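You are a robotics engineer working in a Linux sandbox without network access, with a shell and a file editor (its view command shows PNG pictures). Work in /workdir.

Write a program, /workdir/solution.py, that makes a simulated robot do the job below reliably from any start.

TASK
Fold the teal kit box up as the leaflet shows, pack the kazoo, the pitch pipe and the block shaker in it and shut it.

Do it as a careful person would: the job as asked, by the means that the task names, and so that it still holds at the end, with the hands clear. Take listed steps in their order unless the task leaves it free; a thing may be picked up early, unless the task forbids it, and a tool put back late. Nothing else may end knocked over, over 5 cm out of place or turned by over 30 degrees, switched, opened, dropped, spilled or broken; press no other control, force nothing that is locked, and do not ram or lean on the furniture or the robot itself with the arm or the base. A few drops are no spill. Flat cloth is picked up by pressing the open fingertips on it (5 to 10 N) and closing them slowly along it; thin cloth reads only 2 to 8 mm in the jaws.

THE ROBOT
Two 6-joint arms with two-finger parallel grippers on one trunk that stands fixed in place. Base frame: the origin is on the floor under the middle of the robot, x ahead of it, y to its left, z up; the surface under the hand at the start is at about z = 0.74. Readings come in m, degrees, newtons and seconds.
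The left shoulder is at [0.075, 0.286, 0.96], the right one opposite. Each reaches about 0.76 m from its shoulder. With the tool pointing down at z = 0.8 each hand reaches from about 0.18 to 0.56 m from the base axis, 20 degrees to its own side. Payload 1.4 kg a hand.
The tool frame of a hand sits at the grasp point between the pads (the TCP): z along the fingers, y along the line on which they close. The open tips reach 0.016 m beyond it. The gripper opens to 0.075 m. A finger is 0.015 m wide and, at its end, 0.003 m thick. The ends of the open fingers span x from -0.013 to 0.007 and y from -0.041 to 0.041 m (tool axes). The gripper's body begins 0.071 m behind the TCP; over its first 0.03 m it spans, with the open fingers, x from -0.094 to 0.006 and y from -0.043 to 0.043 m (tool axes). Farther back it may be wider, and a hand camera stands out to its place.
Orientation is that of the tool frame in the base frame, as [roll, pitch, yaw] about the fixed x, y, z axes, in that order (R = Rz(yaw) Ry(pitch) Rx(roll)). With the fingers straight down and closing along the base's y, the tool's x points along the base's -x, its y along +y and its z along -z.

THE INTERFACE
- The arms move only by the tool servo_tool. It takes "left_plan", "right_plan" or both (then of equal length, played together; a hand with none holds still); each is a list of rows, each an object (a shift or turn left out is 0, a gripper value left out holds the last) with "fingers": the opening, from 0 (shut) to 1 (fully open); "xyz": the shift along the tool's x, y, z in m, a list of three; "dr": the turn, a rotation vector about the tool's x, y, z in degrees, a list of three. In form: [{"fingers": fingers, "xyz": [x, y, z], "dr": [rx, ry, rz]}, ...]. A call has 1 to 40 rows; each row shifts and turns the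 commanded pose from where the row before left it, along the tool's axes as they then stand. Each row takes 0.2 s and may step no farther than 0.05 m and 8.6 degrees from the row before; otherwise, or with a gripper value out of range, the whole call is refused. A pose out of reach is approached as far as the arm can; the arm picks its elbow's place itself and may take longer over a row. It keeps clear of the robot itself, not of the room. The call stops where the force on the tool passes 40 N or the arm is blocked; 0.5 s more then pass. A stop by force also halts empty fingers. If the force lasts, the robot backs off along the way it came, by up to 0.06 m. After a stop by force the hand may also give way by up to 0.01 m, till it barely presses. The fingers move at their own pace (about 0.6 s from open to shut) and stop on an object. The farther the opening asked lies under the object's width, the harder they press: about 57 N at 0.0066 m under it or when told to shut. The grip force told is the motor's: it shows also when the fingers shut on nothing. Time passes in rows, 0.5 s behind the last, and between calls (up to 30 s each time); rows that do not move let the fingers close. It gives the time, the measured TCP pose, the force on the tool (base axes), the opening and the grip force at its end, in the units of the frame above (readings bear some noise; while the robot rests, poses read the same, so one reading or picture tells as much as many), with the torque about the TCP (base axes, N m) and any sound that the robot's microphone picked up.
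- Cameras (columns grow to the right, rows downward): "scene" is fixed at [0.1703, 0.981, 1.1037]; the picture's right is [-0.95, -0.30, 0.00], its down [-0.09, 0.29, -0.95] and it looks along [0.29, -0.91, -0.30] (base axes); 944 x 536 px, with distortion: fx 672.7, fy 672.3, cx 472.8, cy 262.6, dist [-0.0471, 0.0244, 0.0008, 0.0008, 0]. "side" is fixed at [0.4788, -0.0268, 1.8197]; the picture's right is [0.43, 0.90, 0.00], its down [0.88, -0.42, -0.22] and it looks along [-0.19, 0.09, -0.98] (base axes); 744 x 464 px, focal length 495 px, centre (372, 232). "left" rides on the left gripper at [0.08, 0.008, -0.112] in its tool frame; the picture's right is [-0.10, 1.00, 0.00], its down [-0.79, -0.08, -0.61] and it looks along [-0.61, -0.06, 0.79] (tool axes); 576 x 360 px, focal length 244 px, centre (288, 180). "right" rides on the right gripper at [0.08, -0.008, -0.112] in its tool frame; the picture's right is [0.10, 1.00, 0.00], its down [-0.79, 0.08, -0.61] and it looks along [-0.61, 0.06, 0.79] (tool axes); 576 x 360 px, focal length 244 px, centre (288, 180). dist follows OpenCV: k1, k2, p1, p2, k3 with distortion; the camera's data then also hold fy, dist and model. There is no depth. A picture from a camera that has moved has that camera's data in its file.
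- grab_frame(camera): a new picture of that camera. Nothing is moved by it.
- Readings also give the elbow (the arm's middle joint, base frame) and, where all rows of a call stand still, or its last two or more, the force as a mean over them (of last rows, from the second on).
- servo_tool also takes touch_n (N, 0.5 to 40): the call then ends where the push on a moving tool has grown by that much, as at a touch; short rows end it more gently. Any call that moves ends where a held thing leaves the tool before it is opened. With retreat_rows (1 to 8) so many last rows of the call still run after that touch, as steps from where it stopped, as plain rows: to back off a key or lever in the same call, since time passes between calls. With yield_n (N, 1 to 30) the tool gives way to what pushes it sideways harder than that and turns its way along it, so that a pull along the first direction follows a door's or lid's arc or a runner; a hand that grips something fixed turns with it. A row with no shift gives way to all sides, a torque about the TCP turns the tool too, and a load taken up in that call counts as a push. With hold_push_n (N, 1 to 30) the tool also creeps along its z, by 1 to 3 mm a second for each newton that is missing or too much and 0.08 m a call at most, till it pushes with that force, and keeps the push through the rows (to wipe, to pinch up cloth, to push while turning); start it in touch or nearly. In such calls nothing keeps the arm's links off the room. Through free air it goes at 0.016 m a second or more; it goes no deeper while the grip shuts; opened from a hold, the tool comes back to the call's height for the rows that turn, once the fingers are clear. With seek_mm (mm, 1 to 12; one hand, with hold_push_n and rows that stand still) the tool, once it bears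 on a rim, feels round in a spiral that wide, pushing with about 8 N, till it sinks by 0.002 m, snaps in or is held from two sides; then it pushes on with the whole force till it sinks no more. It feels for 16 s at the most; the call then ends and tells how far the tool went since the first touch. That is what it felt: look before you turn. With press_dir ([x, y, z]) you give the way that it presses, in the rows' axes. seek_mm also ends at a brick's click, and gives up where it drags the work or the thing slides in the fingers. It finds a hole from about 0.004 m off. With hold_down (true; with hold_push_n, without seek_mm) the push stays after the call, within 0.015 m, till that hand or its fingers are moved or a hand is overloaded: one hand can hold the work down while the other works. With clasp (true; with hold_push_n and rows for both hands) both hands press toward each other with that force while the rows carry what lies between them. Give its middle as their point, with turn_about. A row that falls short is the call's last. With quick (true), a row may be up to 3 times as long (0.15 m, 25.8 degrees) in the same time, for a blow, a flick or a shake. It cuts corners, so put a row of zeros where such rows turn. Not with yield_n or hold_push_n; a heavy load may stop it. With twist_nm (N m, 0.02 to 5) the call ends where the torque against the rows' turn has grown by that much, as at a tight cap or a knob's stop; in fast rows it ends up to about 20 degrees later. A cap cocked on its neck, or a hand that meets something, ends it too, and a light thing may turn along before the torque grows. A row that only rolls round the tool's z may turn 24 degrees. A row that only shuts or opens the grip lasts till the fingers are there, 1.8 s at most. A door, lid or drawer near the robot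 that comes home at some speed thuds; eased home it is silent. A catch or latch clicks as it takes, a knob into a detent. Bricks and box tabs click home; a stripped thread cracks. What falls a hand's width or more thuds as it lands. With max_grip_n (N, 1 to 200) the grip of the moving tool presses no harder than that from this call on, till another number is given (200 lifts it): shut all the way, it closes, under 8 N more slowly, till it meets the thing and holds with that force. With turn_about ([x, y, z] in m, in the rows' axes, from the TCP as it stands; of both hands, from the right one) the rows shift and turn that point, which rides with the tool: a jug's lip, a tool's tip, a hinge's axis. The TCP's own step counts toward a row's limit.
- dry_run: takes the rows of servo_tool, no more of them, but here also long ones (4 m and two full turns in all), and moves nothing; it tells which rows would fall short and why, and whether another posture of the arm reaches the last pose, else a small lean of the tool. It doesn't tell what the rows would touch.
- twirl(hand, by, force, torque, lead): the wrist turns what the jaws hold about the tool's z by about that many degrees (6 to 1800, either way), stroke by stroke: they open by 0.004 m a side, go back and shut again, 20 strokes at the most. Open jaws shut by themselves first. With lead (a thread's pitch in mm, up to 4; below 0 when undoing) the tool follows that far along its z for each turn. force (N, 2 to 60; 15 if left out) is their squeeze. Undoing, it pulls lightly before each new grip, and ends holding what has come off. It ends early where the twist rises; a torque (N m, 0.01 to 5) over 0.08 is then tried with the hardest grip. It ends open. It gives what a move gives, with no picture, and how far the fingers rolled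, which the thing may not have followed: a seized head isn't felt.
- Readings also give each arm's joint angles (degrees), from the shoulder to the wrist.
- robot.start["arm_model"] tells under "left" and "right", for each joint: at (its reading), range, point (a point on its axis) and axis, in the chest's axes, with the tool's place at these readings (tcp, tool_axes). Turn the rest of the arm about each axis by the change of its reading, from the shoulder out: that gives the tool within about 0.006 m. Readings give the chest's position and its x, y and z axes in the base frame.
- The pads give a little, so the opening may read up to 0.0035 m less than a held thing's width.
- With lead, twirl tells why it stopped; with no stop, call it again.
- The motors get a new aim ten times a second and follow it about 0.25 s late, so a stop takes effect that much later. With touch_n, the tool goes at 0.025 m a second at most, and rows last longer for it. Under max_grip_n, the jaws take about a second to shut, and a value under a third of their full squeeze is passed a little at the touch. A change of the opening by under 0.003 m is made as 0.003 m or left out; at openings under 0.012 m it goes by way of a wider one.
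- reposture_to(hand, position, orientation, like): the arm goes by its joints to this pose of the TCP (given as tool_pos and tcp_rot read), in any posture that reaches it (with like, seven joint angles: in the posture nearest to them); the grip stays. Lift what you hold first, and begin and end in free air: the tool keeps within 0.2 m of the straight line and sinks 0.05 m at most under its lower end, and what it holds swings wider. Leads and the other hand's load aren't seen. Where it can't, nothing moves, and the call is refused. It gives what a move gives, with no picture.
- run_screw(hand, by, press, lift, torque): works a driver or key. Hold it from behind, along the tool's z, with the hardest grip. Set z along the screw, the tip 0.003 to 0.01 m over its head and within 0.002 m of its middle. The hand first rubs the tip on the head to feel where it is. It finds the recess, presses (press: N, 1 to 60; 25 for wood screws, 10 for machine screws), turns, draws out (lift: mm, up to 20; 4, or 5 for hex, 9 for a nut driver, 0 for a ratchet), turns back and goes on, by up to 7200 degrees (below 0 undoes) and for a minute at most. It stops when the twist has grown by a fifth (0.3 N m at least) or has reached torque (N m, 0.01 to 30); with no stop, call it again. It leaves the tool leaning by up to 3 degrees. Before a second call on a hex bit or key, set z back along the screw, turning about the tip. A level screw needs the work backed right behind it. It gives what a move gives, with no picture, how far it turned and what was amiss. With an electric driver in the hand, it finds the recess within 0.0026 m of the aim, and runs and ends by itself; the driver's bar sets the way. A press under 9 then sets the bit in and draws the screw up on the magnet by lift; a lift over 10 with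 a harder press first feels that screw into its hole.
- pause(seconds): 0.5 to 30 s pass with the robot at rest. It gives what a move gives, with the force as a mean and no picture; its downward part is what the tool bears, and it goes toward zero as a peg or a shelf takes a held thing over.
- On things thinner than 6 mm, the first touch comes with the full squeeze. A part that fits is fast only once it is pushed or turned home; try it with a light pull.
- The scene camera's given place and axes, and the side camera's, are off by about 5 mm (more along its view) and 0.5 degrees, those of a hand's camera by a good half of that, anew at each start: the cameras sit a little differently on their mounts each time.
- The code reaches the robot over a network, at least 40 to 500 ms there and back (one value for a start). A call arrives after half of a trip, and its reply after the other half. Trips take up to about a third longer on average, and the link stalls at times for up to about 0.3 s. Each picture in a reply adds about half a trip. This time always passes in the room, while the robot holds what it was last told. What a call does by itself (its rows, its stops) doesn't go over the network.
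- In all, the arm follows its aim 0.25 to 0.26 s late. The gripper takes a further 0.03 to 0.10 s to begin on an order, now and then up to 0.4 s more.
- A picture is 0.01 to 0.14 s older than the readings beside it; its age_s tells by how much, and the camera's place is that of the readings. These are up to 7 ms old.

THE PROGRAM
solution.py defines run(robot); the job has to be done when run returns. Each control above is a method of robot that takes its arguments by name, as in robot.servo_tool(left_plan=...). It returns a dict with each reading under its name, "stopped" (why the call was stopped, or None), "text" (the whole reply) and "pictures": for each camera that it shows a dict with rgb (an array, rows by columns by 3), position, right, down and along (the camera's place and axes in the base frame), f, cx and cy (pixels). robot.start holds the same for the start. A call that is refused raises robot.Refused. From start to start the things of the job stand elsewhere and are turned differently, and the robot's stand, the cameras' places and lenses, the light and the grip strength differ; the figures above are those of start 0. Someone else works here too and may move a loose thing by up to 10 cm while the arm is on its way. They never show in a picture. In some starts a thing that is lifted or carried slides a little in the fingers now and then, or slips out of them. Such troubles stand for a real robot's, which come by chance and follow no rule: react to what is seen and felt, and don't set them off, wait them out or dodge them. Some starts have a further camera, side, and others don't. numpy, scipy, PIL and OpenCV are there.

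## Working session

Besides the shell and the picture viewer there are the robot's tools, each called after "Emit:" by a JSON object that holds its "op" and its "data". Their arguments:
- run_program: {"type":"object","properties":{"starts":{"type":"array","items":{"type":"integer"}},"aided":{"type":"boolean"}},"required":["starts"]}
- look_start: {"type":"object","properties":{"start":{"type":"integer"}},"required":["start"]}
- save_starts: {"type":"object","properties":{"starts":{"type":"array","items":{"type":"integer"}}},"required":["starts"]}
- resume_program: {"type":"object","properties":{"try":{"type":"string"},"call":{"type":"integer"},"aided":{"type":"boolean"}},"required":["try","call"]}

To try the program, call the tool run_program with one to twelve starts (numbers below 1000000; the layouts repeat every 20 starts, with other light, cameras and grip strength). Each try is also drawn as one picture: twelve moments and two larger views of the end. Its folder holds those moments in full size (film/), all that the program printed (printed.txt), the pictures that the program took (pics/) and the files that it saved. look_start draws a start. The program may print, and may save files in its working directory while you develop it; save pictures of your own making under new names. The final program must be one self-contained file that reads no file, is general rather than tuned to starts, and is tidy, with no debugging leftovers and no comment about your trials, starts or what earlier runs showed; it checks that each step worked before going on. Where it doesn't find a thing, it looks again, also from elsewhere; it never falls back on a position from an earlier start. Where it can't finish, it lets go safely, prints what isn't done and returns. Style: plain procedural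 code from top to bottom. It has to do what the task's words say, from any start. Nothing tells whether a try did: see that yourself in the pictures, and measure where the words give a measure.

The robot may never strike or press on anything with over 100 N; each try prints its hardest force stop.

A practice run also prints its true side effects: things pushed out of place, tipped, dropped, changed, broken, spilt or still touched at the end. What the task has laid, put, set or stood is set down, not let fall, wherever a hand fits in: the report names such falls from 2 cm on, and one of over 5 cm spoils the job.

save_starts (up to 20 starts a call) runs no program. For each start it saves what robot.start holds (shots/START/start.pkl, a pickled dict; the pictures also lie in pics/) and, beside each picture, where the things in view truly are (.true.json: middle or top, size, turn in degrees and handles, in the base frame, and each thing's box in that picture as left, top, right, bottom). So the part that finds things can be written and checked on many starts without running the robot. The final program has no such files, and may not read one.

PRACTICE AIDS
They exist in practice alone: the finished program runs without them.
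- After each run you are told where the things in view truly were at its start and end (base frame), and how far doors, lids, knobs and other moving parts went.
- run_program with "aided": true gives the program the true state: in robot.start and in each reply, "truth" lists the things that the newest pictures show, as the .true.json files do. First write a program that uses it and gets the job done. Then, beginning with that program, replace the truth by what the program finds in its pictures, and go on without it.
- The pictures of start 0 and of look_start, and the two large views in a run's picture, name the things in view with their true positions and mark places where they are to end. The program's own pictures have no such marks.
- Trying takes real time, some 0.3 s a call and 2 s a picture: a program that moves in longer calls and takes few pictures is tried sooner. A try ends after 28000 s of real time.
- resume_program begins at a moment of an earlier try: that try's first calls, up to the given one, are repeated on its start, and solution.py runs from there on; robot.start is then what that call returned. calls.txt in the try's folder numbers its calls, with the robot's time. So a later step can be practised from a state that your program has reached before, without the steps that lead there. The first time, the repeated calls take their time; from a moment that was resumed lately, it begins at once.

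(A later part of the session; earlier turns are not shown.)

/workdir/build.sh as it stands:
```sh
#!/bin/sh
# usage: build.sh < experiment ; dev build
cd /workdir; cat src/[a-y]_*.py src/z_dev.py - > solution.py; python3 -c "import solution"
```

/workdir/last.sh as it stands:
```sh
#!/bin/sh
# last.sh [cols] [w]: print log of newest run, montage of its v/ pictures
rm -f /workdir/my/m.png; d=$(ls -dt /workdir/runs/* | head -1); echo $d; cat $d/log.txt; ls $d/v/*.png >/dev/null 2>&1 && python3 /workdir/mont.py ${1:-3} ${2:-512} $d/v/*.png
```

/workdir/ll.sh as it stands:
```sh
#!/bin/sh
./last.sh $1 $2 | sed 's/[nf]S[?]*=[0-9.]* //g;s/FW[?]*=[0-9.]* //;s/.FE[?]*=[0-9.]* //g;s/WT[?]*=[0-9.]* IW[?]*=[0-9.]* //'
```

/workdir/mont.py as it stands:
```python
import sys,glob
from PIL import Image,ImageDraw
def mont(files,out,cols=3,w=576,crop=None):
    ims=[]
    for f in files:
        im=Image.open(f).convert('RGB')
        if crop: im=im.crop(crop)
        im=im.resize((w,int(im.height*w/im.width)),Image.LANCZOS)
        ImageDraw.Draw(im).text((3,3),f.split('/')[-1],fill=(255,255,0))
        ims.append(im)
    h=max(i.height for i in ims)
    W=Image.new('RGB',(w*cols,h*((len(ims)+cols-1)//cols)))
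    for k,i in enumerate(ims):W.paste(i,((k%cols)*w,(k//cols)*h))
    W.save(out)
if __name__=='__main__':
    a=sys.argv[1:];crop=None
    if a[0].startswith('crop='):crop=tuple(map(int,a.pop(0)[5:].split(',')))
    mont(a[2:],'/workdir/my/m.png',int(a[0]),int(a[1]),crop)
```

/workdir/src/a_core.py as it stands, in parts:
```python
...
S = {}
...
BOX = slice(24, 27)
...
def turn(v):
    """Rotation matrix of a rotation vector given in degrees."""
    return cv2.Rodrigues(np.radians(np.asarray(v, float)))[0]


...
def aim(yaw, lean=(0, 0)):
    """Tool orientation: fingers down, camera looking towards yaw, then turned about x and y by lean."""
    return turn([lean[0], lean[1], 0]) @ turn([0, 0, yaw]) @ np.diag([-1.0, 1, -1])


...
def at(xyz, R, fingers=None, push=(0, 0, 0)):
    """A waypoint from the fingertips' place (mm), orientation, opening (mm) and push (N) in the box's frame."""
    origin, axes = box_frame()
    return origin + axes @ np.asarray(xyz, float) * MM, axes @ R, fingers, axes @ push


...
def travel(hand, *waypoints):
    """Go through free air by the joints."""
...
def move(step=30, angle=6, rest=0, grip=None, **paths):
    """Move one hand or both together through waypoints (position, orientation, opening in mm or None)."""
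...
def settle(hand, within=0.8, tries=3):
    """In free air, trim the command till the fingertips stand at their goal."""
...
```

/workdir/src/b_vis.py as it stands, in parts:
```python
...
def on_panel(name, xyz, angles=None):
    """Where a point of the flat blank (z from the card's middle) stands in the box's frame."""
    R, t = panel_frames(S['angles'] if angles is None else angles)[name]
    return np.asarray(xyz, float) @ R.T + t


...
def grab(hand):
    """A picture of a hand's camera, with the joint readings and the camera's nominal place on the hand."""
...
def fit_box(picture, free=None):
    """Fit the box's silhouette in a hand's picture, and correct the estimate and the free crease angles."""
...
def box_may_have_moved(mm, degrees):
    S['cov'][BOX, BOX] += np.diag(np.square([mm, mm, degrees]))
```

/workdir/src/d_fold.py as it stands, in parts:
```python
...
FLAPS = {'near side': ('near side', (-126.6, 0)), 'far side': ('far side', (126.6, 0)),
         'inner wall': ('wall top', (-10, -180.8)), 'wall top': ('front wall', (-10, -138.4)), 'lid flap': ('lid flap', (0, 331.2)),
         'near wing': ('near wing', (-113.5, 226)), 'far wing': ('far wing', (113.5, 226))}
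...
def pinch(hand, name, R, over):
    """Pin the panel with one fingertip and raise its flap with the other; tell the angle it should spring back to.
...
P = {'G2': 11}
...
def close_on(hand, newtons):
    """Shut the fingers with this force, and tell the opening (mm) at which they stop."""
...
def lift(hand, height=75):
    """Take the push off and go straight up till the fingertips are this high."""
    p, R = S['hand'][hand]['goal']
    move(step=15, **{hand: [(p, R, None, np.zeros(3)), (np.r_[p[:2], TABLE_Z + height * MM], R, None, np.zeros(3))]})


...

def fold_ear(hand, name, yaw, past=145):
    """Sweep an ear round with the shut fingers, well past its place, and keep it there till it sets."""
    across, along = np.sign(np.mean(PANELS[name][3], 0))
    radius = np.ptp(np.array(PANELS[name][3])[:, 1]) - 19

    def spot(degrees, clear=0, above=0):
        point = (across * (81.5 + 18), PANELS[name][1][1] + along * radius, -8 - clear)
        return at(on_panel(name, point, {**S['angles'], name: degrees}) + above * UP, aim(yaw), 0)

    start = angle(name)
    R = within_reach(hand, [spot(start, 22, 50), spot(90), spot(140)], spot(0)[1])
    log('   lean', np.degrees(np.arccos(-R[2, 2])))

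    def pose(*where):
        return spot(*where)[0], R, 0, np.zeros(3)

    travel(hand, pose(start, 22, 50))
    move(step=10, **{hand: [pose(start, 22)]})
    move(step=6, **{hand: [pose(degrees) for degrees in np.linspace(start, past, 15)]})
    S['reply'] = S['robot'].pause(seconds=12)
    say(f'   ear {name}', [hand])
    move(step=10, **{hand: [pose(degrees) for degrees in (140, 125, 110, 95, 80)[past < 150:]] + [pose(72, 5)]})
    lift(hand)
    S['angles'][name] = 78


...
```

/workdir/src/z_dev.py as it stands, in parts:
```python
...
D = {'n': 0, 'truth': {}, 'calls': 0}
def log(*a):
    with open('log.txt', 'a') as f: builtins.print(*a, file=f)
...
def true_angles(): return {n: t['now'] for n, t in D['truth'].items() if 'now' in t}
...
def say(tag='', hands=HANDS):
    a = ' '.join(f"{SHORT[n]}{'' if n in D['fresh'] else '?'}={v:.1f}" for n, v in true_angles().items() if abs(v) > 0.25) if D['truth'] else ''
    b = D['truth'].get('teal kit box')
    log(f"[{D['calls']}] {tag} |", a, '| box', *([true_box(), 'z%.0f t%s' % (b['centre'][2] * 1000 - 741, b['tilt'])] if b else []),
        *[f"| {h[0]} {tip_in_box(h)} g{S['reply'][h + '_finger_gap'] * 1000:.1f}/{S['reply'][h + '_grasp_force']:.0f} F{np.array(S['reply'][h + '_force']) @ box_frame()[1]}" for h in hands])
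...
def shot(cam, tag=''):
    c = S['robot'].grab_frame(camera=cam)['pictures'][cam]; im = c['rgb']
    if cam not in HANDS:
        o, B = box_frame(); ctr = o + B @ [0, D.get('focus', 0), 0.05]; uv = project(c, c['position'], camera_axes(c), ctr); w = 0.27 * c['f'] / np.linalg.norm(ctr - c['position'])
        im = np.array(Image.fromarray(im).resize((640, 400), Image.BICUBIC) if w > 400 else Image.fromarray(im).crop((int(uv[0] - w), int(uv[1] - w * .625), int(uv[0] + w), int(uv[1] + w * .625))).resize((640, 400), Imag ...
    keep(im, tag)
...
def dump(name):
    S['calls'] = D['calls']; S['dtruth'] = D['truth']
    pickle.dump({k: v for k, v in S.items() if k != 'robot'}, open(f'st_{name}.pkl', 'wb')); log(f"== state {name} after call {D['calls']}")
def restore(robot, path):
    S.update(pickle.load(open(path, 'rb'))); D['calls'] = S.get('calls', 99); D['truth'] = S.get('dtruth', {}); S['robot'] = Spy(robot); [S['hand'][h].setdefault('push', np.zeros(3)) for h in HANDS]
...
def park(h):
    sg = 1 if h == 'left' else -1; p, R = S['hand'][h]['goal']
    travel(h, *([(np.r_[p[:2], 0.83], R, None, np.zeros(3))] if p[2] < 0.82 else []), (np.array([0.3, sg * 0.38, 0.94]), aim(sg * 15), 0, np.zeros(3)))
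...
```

View /workdir/my/m.png

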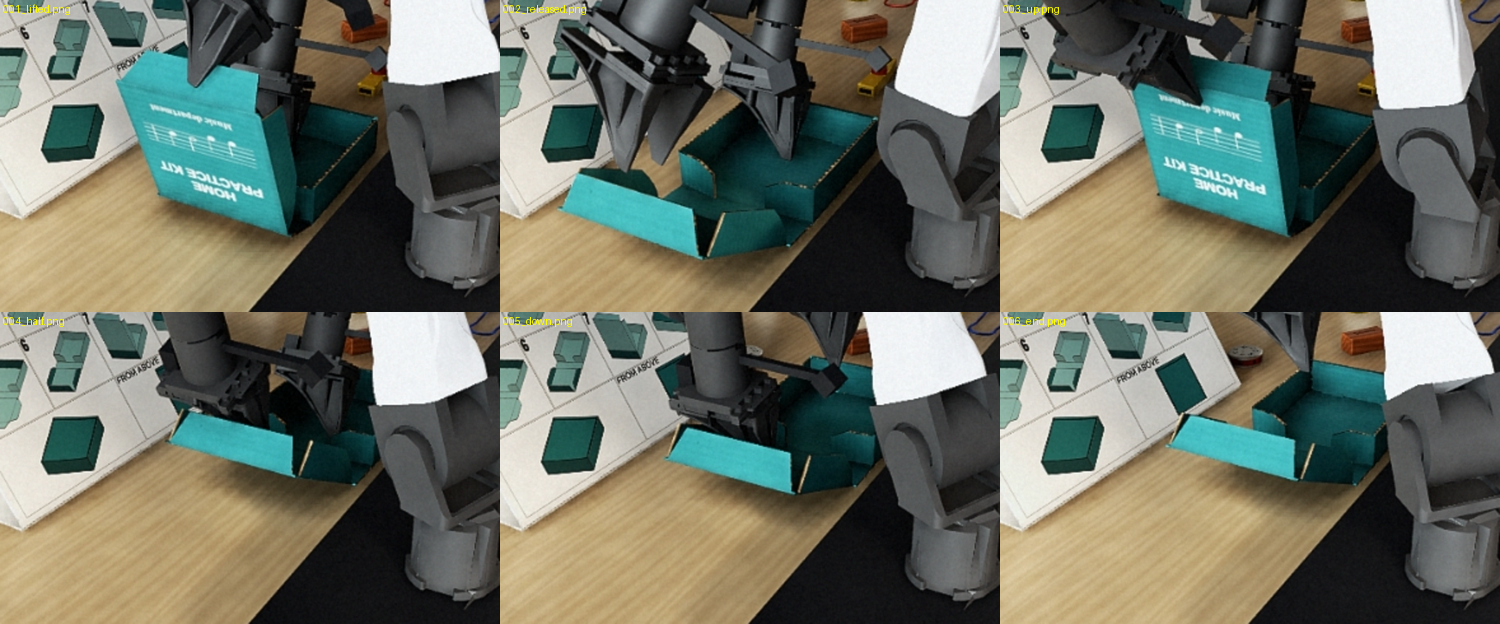

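```bash
cd /workdir
python3 - <<'E'
s=open('/workdir/src/d_fold.py').read()
s=s.replace("def fold_ear(hand, name, yaw):","def fold_ear(hand, name, yaw, past=145):").replace("np.linspace(start, 145, 15)","np.linspace(start, past, 15)")
s=s.replace("for degrees in (125, 110, 95, 80)]","for degrees in (140, 125, 110, 95, 80)[past < 150:]]")
open('/workdir/src/d_fold.py','w').write(s)
E
cat > exp.py <<'E'
def exp(robot):
    restore(robot, '/workdir/runs/039_start13/st_lidflap.pkl'); D['focus'] = 0.08; S['angles'].update(true_angles())
    P['G2'] = 14
    for name, yaw, a, over in (('lid flap', 0, 37, 17), ('near wing', -90, 44, 23)):
        x, y = FLAPS[name][1]; P['a'] = a
        travel('left', at((x * 0.5, y - (60 if not x else 0), 80), aim(yaw), 75))
        c = grab('left'); box_may_have_moved(3, 1); log(fit_box(c), S['fit'][2:], S['est'][BOX])
        pinch('left', name, aim(yaw), over); say(name); S['angles'].update(true_angles())
    Q = aim(0, (40, 0))
    travel('right', at((0, -85, 90), Q, 0)); move(step=8, right=[at((0, -81, 54), Q, 0)]); settle('right')
    move(step=3, right=[at((0, -81, 47), Q, 0), at((0, -81, 47), Q, 0, (0, 0, -14))]); say('hold')
    fold_ear('left', 'near back ear', 50, 165); say('ear'); fold_ear('left', 'far back ear', 65, 165); say('ear'); S['angles'].update(true_angles())
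    def flap(t, gap=0, depth=9):
        a = {'back wall': 0, 'lid': t, 'lid flap': 95 - t / 6}
        return at(on_panel('lid flap', (0, 295.2 + depth, 0), a), turn([t + a['lid flap'] - 90, 0, 0]) @ aim(0, (0, -15)), gap)
    travel('left', at((0, 250, 110), aim(0), 45), flap(0, 45, 70))
    lift('right', 70); Q1 = aim(0, (30, 0)); move(step=12, right=[at((0, -25, 70), Q1, 0), at((0, -20, 10), Q1, 0)])
    move(step=3, right=[at((0, -20, 3), Q1, 0), at((0, -20, 3), Q1, 0, (0, 0, -14))]); say('hold'); dump('hold')
    move(step=10, left=[flap(0, 45)]); settle('left'); close_on('left', 25); say('gripped', ['left'])
    move(step=6, angle=3, left=[flap(t) for t in (5, 10, 20, 30, 40, 48)]); say('48', ['left'])
    S['reply'] = S['robot'].pause(seconds=8)
    move(step=8, left=[flap(t) for t in (40, 30, 22)] + [flap(22, 45)] * 3 + [flap(22, 45, 60)]); say('released', ['left']); dump('released')
    R = aim(0, (-40, 0))
    travel('left', at((0, 310, 130), aim(0, (-15, 0)), 0), at((0, 335, 80), R, 0))
    move(step=12, left=[at((0, 325, 8), R, 0), at((0, 290, 7), R, 0)])
    def end(t, m): return at(on_panel('lid', (0, 295.2, -3), {'back wall': .45 * t, 'lid': .55 * t}) + m * np.array([0, -.34, -.94]), R, 0)
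    for ps in ([(12, 30), (18, 30), (30, 30)], [(45, 30), (60, 30), (72, 30)]):
        move(step=6, left=[end(*p) for p in ps]); say(str(ps[-1]), ['left'])
    def on(b, l, d, lean=-35, f=(0, 0)): return at(on_panel('lid', (0, 131.6 + d, -3.5), {'back wall': b, 'lid': l}), aim(0, (lean, 0)), 0, (0, *f))
    for ps in ([(35, 42, 90, -45), (38, 42, 35, -48)], [(50, 40, 35, -45), (65, 38, 35, -40)], [(80, 36, 35, -35), (93, 35, 35, -30, (-1.5, 0))]):
        move(step=6, left=[on(*p) for p in ps]); say(str(ps[-1]), ['left']); shot('scene', 'push')
    S['reply'] = S['robot'].pause(seconds=10)
    move(step=8, left=[on(75, 30, 40, -40), on(55, 25, 45, -50), on(35, 15, 55, -60)]); say('let go', ['left']); shot('scene', 'letgo'); dump('wall')
    lift('right', 70); move(step=10, right=[at((0, -85, 70), Q, 0)]); move(step=8, right=[at((0, -81, 54), Q, 0)]); settle('right')
    move(step=3, right=[at((0, -81, 47), Q, 0), at((0, -81, 47), Q, 0, (0, 0, -12))]); say('hold')
    for ps in ([(55, 25, 45, -50), (75, 30, 45, -40), (92, 35, 45, -30)], [(92, 48, 45, -30)], [(92, 58, 45, -25)], [(92, 66, 45, -20)]):
        move(step=6, left=[on(*p) for p in ps]); say(str(ps[-1]), ['left'])
    shot('scene', 'half'); dump('half')
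    move(step=6, right=[at((0, -81, 48), Q, 0), at((0, -95, 58), Q, 0), at((0, -140, 90), Q, 0)]); say('right off')
    for ps in ([(92, 74, 45, -15)], [(92, 80, 45, -10)], [(92, 86, 45, -10)], [(92, 90, 45, -10, (0, -5))]):
        move(step=4, left=[on(*p) for p in ps]); say(str(ps[-1]), ['left'])
    shot('scene', 'down'); lift('left', 90); say('released'); park('right'); dump('down')
    R = aim(0)
    travel('left', at((0, -60, 100), R, 0)); move(step=5, left=[at((0, -60, 48), R, 0), at((0, -60, 48), R, 0, (0, 0, -12))], rest=3); say('pressed'); lift('left', 120)
    S['reply'] = S['robot'].pause(seconds=10); say('end'); shot('scene', 'end')
E
./build.sh < exp.py
```

```text
(no output)
```

Emit:
{"op": "resume_program", "data": {"try": "039_start13", "call": 447, "aided": true}}

```text
start 13: the program ran to its end; ended at 1404 s after 90 calls; force stops 0; side effects: wb box lid is still touched; picture: runs/043_start13/film.png
truly, at the start (base frame, m): teal kit box middle [0.365, 0.103, 0.741], turned -3.0 degrees; kazoo middle [0.323, -0.196, 0.753], turned 91.0 degrees; teal kit box inside top [0.365, 0.104, 0.743], turned -3.0 degrees; pitch pipe middle [0.555, -0.205, 0.749], turned 166.0 degrees; block shaker middle [0.412, -0.341, 0.755], turned -123.0 degrees; teal kit box left side middle [0.261, 0.108, 0.741], turned to 0.0 degrees (shut 90.0, open 0.0); teal kit box front wall middle [0.359, -0.007, 0.741], turned to -0.0 degrees (shut 90.0, open 0.0); teal kit box left front ear middle [0.255, -0.003, 0.741], turned to -0.0 degrees (shut 90.0, open 0.0); teal kit box wall top middle [0.357, -0.032, 0.741], turned to -0.0 degrees (shut 90.0, open 0.0); teal kit box inner wall middle [0.356, -0.058, 0.741], turned to 0.0 degrees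 (shut 90.0, open 0.0); teal kit box back wall middle [0.371, 0.212, 0.741], turned to -0.0 degrees (shut 90.0, open 0.0); teal kit box right side middle [0.469, 0.097, 0.741], turned to 0.0 degrees (shut 90.0, open 0.0); teal kit box left back ear middle [0.267, 0.217, 0.741], turned to 0.0 degrees (shut 90.0, open 0.0); teal kit box right front ear middle [0.462, -0.015, 0.741], turned to -0.0 degrees (shut 90.0, open 0.0); teal kit box right back ear middle [0.475, 0.205, 0.741], turned to 0.0 degrees (shut 90.0, open 0.0); leaflet middle [0.61, 0.089, 0.873], turned -91.0 degrees
truly, at the end (base frame, m): teal kit box middle [0.326, -0.091, 0.741], turned -5.0 degrees; kazoo middle [0.316, -0.234, 0.753], turned 89.0 degrees; teal kit box inside top [0.326, -0.089, 0.743], turned -5.0 degrees; pitch pipe middle [0.555, -0.205, 0.749], turned 166.0 degrees; block shaker middle [0.412, -0.341, 0.755], turned -123.0 degrees; teal kit box lid middle [0.333, 0.003, 0.859], turned to 45.6 degrees (shut 90.0, open 0.0); teal kit box lid flap middle [0.33, -0.032, 0.933], turned to 94.6 degrees (shut 90.0, open 0.0); teal kit box left lid wing middle [0.255, -0.009, 0.858], turned to 88.8 degrees (shut 90.0, open 0.0); teal kit box right lid wing middle [0.41, -0.021, 0.858], turned to 86.4 degrees (shut 90.0, open 0.0); teal kit box back wall middle [0.334, 0.008, 0.76], turned to 56.8 degrees (shut 90.0, open 0.0); teal kit box left back ear middle [0.275, -0.008, 0.764], turned to 100.5 degrees (shut 90.0, open 0.0); teal kit box right back ear middle [0.389, -0.012, 0.764], turned to 89.3 degrees (shut 90.0, open 0.0); teal kit box left side middle [0.244, -0.084, 0.764], turned to 88.7 degrees (shut 90.0, open 0.0); teal kit box right side middle [0.407, -0.097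, 0.764], turned to 88.7 degrees (shut 90.0, open 0.0); teal kit box wall top middle [0.319, -0.174, 0.787], turned to 81.4 degrees (shut 90.0, open 0.0); teal kit box inner wall middle [0.319, -0.17, 0.765], turned to 97.6 degrees (shut 90.0, open 0.0)
truly, parts that move: teal kit box left side turns from 90 (shut) to 0 (open) degrees: 0 at the start, 0 to 135.7 on the way, 88.7 at the end; teal kit box front wall turns from 90 (shut) to 0 (open) degrees: -0 at the start, -0.1 to 91.6 on the way, 89.4 at the end; teal kit box left front ear turns from 90 (shut) to 0 (open) degrees: -0 at the start, -2.7 to 134.7 on the way, 89.6 at the end; teal kit box wall top turns from 90 (shut) to 0 (open) degrees: -0 at the start, -0 to 124.2 on the way, 81.4 at the end; teal kit box inner wall turns from 90 (shut) to 0 (open) degrees: 0 at the start, -1.9 to 113.2 on the way, 97.6 at the end; teal kit box back wall turns from 90 (shut) to 0 (open) degrees: -0 at the start, -1.6 to 90.8 on the way, 56.8 at the end; teal kit box right side turns from 90 (shut) to 0 (open) degrees: 0 at the start, 0 to 138 on the way, 88.7 at the end; teal kit box left back ear turns from 90 (shut) to 0 (open) degrees: 0 at the start, -2.7 to 168.2 on the way, 100.5 at the end
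```

```bash
cd /workdir; ./ll.sh 4 420
```

```text
/workdir/runs/043_start13
109 (109, 122, array([ 0.1,  2.3,  0.2, -0.2, -0.1,  0.3])) [330.9  74.    0. ]
     closed r-3 i38/37 g39.7/12 F18 A91 | rolled r29 i41/37 g26.2/0 F20 A140 | c r30 i40/37 g13.4/0 F24 A164 | held r30 i40/37 g13.4/0 F24 A164
[458] lid flap | nBE=82.5 fBE=70.8 nW=77.9 LF=98.3 fW=86.4 | box [330.  81.   1.] z0 t0 | l [  0.2 285.8  71.5] g55.0/0 F[-1.9 -1.1 -1.4] | r [ -34.6 -455.5  199.5] g0.0/36 F[ 3.4 -1.1  1.1]
135 (135, 158, array([-0.1,  0.9, -0.7, -0. ,  0.1, -0.1])) [331.2  73.4   0.2]
     closed r-1 i35/44 g44.2/0 F20 A78 | rolled r34 i35/44 g32.0/0 F14 A118 | c r35 i32/44 g18.2/1 F16 A142 | c r36 i31/44 g15.4/0 F17 A149 | held r36 i31/44 g15.4/0 F17 A149
[471] near wing | nBE=82.5 fBE=70.8 nW=88.9 LF=98.3 fW=86.4 | box [329.  81.   1.] z1 t0 | l [-67.9 227.7  73.3] g66.6/0 F[1.  1.7 0.3] | r [ -36.  -454.7  199.4] g0.0/36 F[ 2.8 -0.4  1. ]
[476] hold | nBE=82.5 fBE?=70.8 nW=88.9 LF=98.3 fW?=86.4 | box [329.  81.   1.] z0 t0 | l [-67.9 227.7  73.3] g66.6/0 F[2.4 0.8 0.5] | r [  1.4 -82.6  44.1] g0.0/35 F[ 0.5 -0.9 17.3]
   lean 0.0
[480]    ear near back ear | nBE=168.1 fBE=70.8 nW=88.8 LF?=98.3 fW?=86.4 | box [329.  81.   1.] z1 t0 | l [-67.1  59.8  19.7] g0.0/41 F[ 2.  -0.  -1.2]
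[482] ear | nBE=100.8 fBE=70.8 nW=88.8 LF?=98.3 fW?=86.4 | box [329.  81.   1.] z1 t0 | l [-55.3 110.   75.4] g0.0/41 F[-3.3  0.9 -1.7] | r [  1.2 -82.2  44.1] g0.0/36 F[-0.  -0.4 17.3]
   lean 1.2074182697257333e-06
[486]    ear far back ear | nBE=100.8 fBE=151.3 nW?=88.8 LF?=98.3 fW=86.4 | box [329.  81.   1.] z1 t0 | l [61.1 58.1 19.5] g0.0/41 F[-2.8  2.2  2. ]
[488] ear | nBE=100.8 fBE=90.5 nW?=88.8 LF?=98.3 fW=86.4 | box [329.  81.   1.] z0 t0 | l [ 55.7 107.   75.8] g0.0/41 F[-0.2 -0.1 -1.3] | r [  1.3 -82.   44.1] g0.0/36 F[-0.7 -0.4 16.4]
[492] hold | nBE=100.8 fBE?=90.5 nW=88.8 LF=98.2 fW?=86.4 | box [329.  82.   1.] z0 t0 | l [ -1.  290.3  72.7] g45.1/0 F[ 2.3 -1.   0.6] | r [ -2.8 -23.9  -1.3] g0.0/36 F[-0.2 -2.9 19.1]
== state hold after call 492
[498] gripped | nBE?=100.8 fBE?=90.5 nW=88.8 LF=95.6 fW=86.4 | box [329.  82.   1.] z0 t0 | l [  1.2 296.9  11.4] g2.6/28 F[-1.8  0.7  0.2]
[499] 48 | nBE?=100.8 fBE?=90.5 nW=88.8 LF=95.5 L=19.1 fW=86.4 | box [329.  82.   1.] z0 t0 | l [  0.8 242.2 135.7] g2.6/28 F[-1.7  6.2  0.9]
[501] released | nBE=100.8 fBE?=90.5 nW=88.8 LF=94.6 L=5.0 fW?=86.4 | box [329.  82.   1.] z0 t0 | l [  0.4 258.9 120. ] g44.8/0 F[ 0.1  1.8 -1.3]
== state released after call 501
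[504] (30, 30) | BW?=5.0 nBE?=100.8 fBE?=90.5 nW=88.8 LF=94.6 L=12.3 fW=86.4 | box [329.  82.   1.] z0 t0 | l [ -1.3 269.8  61.5] g0.6/0 F[ 2.1  3.7 -1.8]
[505] (72, 30) | BW?=5.0 nBE?=100.8 fBE?=90.5 nW=88.8 LF=94.6 L=31.9 fW=86.4 | box [329.  82.   1.] z0 t0 | l [ -0.  171.7 151.4] g0.6/0 F[ 2.   2.6 -0.5]
[506] (38, 42, 35, -48) | BW=42.5 nBE?=100.8 fBE?=90.5 nW=88.8 LF?=94.6 L=25.9 fW=86.4 | box [329.  82.   1.] z0 t0 | l [ -2.  137.6  62.7] g0.6/0 F[0.8 2.7 1.5]
[508] (65, 38, 35, -40) | BW=67.6 nBE=100.8 fBE?=90.5 nW=88.8 LF?=94.6 L=25.0 fW?=86.4 | box [329.  82.   1.] z0 t0 | l [ -1.2 105.5  75.5] g0.6/0 F[ 3.8  3.3 -2.2]
[510] (93, 35, 35, -30, (-1.5, 0)) | BW=90.7 nBE=100.8 fBE=91.3 nW?=88.8 LF?=94.6 L=30.5 fW?=86.4 | box [329.  82.   1.] z0 t0 | l [-2.5 69.  77.2] g0.3/0 F[-1.1  3.5 -0.8]
[513] let go | BW=44.9 nBE?=100.8 fBE?=91.7 nW=88.8 LF?=94.6 L=13.5 fW=86.4 | box [329.  82.   1.] z0 t0 | l [ -0.5 161.6  67.4] g0.6/0 F[-1.3 -2.3  0.3]
== state wall after call 514
[519] hold | BW=44.8 nBE?=100.8 fBE=90.5 nW=88.8 LF=94.6 L=13.5 fW=86.4 | box [329.  83.   1.] z0 t0 | l [ -0.4 161.6  67.4] g0.6/0 F[-2.1 -1.9  1.7] | r [  1.2 -82.1  44.1] g0.0/36 F[-0.  -1.3 15.4]
[520] (92, 35, 45, -30) | BW=90.6 nBE=100.8 fBE=90.6 nW=88.8 LF?=94.6 L=30.3 fW=86.4 | box [329.  83.   1.] z1 t0 | l [-4.  65.8 84.1] g0.6/0 F[ 2.   3.2 -1.4]
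[521] (92, 48, 45, -30) | BW=90.7 nBE=100.8 fBE=92.4 nW=88.8 LF?=94.6 L=40.1 fW=86.4 | box [329.  83.   1.] z0 t0 | l [-4.2 58.9 79. ] g0.6/0 F[-1.   1.7  2.5]
[522] (92, 58, 45, -25) | BW=90.8 nBE=100.8 fBE=93.6 nW=88.8 LF=94.6 L=52.0 fW?=86.4 | box [329.  83.   1.] z0 t0 | l [-4.4 52.2 72.7] g0.6/0 F[-4.2  2.9  1.3]
[523] (92, 66, 45, -20) | BW=90.7 nBE=100.8 fBE=93.6 nW=88.8 LF=94.6 L=60.0 fW?=86.4 | box [329.  83.   1.] z0 t0 | l [-4.7 48.8 68.1] g0.6/0 F[-2.9  3.   1.4]
== state half after call 524
[525] right off | BW=90.7 nBE=100.8 fBE=93.6 nW=88.8 LF=94.6 L=60.0 fW=86.4 | box [329.  82.   1.] z0 t0 | l [-4.8 48.5 68.1] g0.6/0 F[-2.7  2.1  2.2] | r [  -0.9 -142.1   88.4] g0.0/36 F[ 4.4  1.3 -0.8]
[526] (92, 74, 45, -15) | BW=90.7 nBE=100.7 fBE=93.6 nW=88.8 LF=94.6 L=64.0 fW=86.6 | box [330.  77.   1.] z0 t0 | l [-3.7 42.  65.2] g0.6/0 F[-2.4  2.5  1.5]
[527] (92, 80, 45, -10) | BW=90.7 nBE=100.7 fBE=93.6 nW=88.8 LF=94.6 L=70.6 fW=86.8 | box [330.  77.   1.] z0 t0 | l [-3.6 40.3 60.8] g0.6/0 F[-0.7  1.2  2.6]
[528] (92, 86, 45, -10) | BW=90.7 nBE=100.7 fBE=93.3 nW=88.8 LF=94.6 L=75.1 fW=86.9 | box [330.  77.   1.] z0 t0 | l [-3.6 39.2 57.1] g0.6/0 F[-0.6  0.1  3.6]
[529] (92, 90, 45, -10, (0, -5)) | BW=90.7 nBE=100.7 fBE=93.2 nW=88.8 LF=94.6 L=76.2 fW=87.0 | box [330.  77.   1.] z0 t0 | l [-3.7 39.1 55.8] g0.6/0 F[ 3.8  0.5 12.4]
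[531] released | BW=56.3 nBE=100.7 fBE?=93.2 nW=88.8 LF=94.6 L=44.8 fW=86.5 | box [332.  11.   0.] z0 t0 | l [-1.6 38.7 91.2] g0.6/0 F[-0.3  1.4 -2.3] | r [  -0.9 -142.2   88.2] g0.0/35 F[ 2.8  0.5 -1.3]
== state down after call 532
[534] pressed | BW=61.0 nBE=100.5 fBE=89.3 nW=88.8 LF=94.6 L=55.5 fW=86.4 | box [325. -81.  -5.] z0 t0 | l [-16.3 -33.9  13.9] g0.6/0 F[ 0.4 -0.4  1. ] | r [ -33.9 -453.8  201.2] g0.0/36 F[-0.4  0.6 -2.8]
[536] end | BW=56.8 nBE=100.5 fBE=89.3 nW=88.8 LF=94.6 L=45.6 fW=86.4 | box [326. -91.  -5.] z0 t0 | l [ -1.1 -58.5 120.3] g0.6/0 F[ 0.   0.9 -1. ] | r [ -33.9 -453.8  201.2] g0.0/36 F[ 0.1  0.4 -1.5]
```

View /workdir/my/m.png

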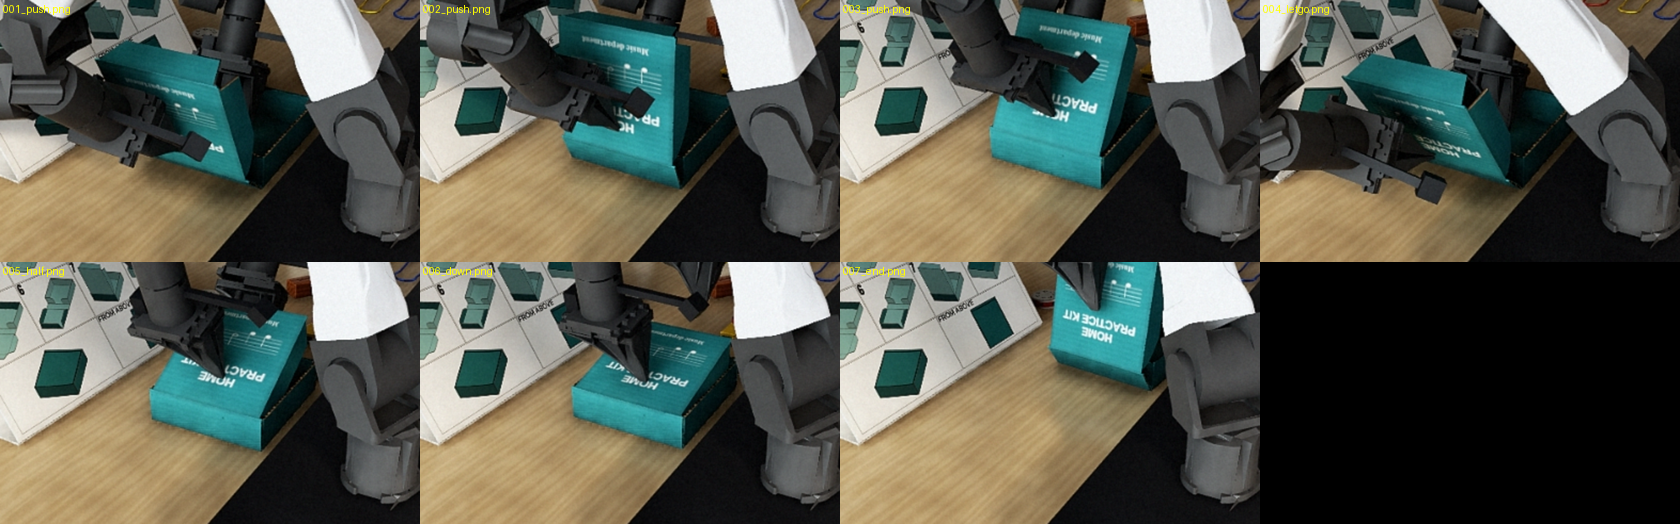

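```bash
cd /workdir; wc -l src/*.py exp.py; cat build.sh last.sh ll.sh
```

```text
  245 src/a_core.py
  256 src/b_vis.py
  189 src/d_fold.py
   93 src/z_dev.py
   45 exp.py
  828 total
#!/bin/sh
# usage: build.sh < experiment ; dev build
cd /workdir; cat src/[a-y]_*.py src/z_dev.py - > solution.py; python3 -c "import solution"
#!/bin/sh
# last.sh [cols] [w]: print log of newest run, montage of its v/ pictures
rm -f /workdir/my/m.png; d=$(ls -dt /workdir/runs/* | head -1); echo $d; cat $d/log.txt; ls $d/v/*.png >/dev/null 2>&1 && python3 /workdir/mont.py ${1:-3} ${2:-512} $d/v/*.png
#!/bin/sh
./last.sh $1 $2 | sed 's/[nf]S[?]*=[0-9.]* //g;s/FW[?]*=[0-9.]* //;s/.FE[?]*=[0-9.]* //g;s/WT[?]*=[0-9.]* IW[?]*=[0-9.]* //'
```

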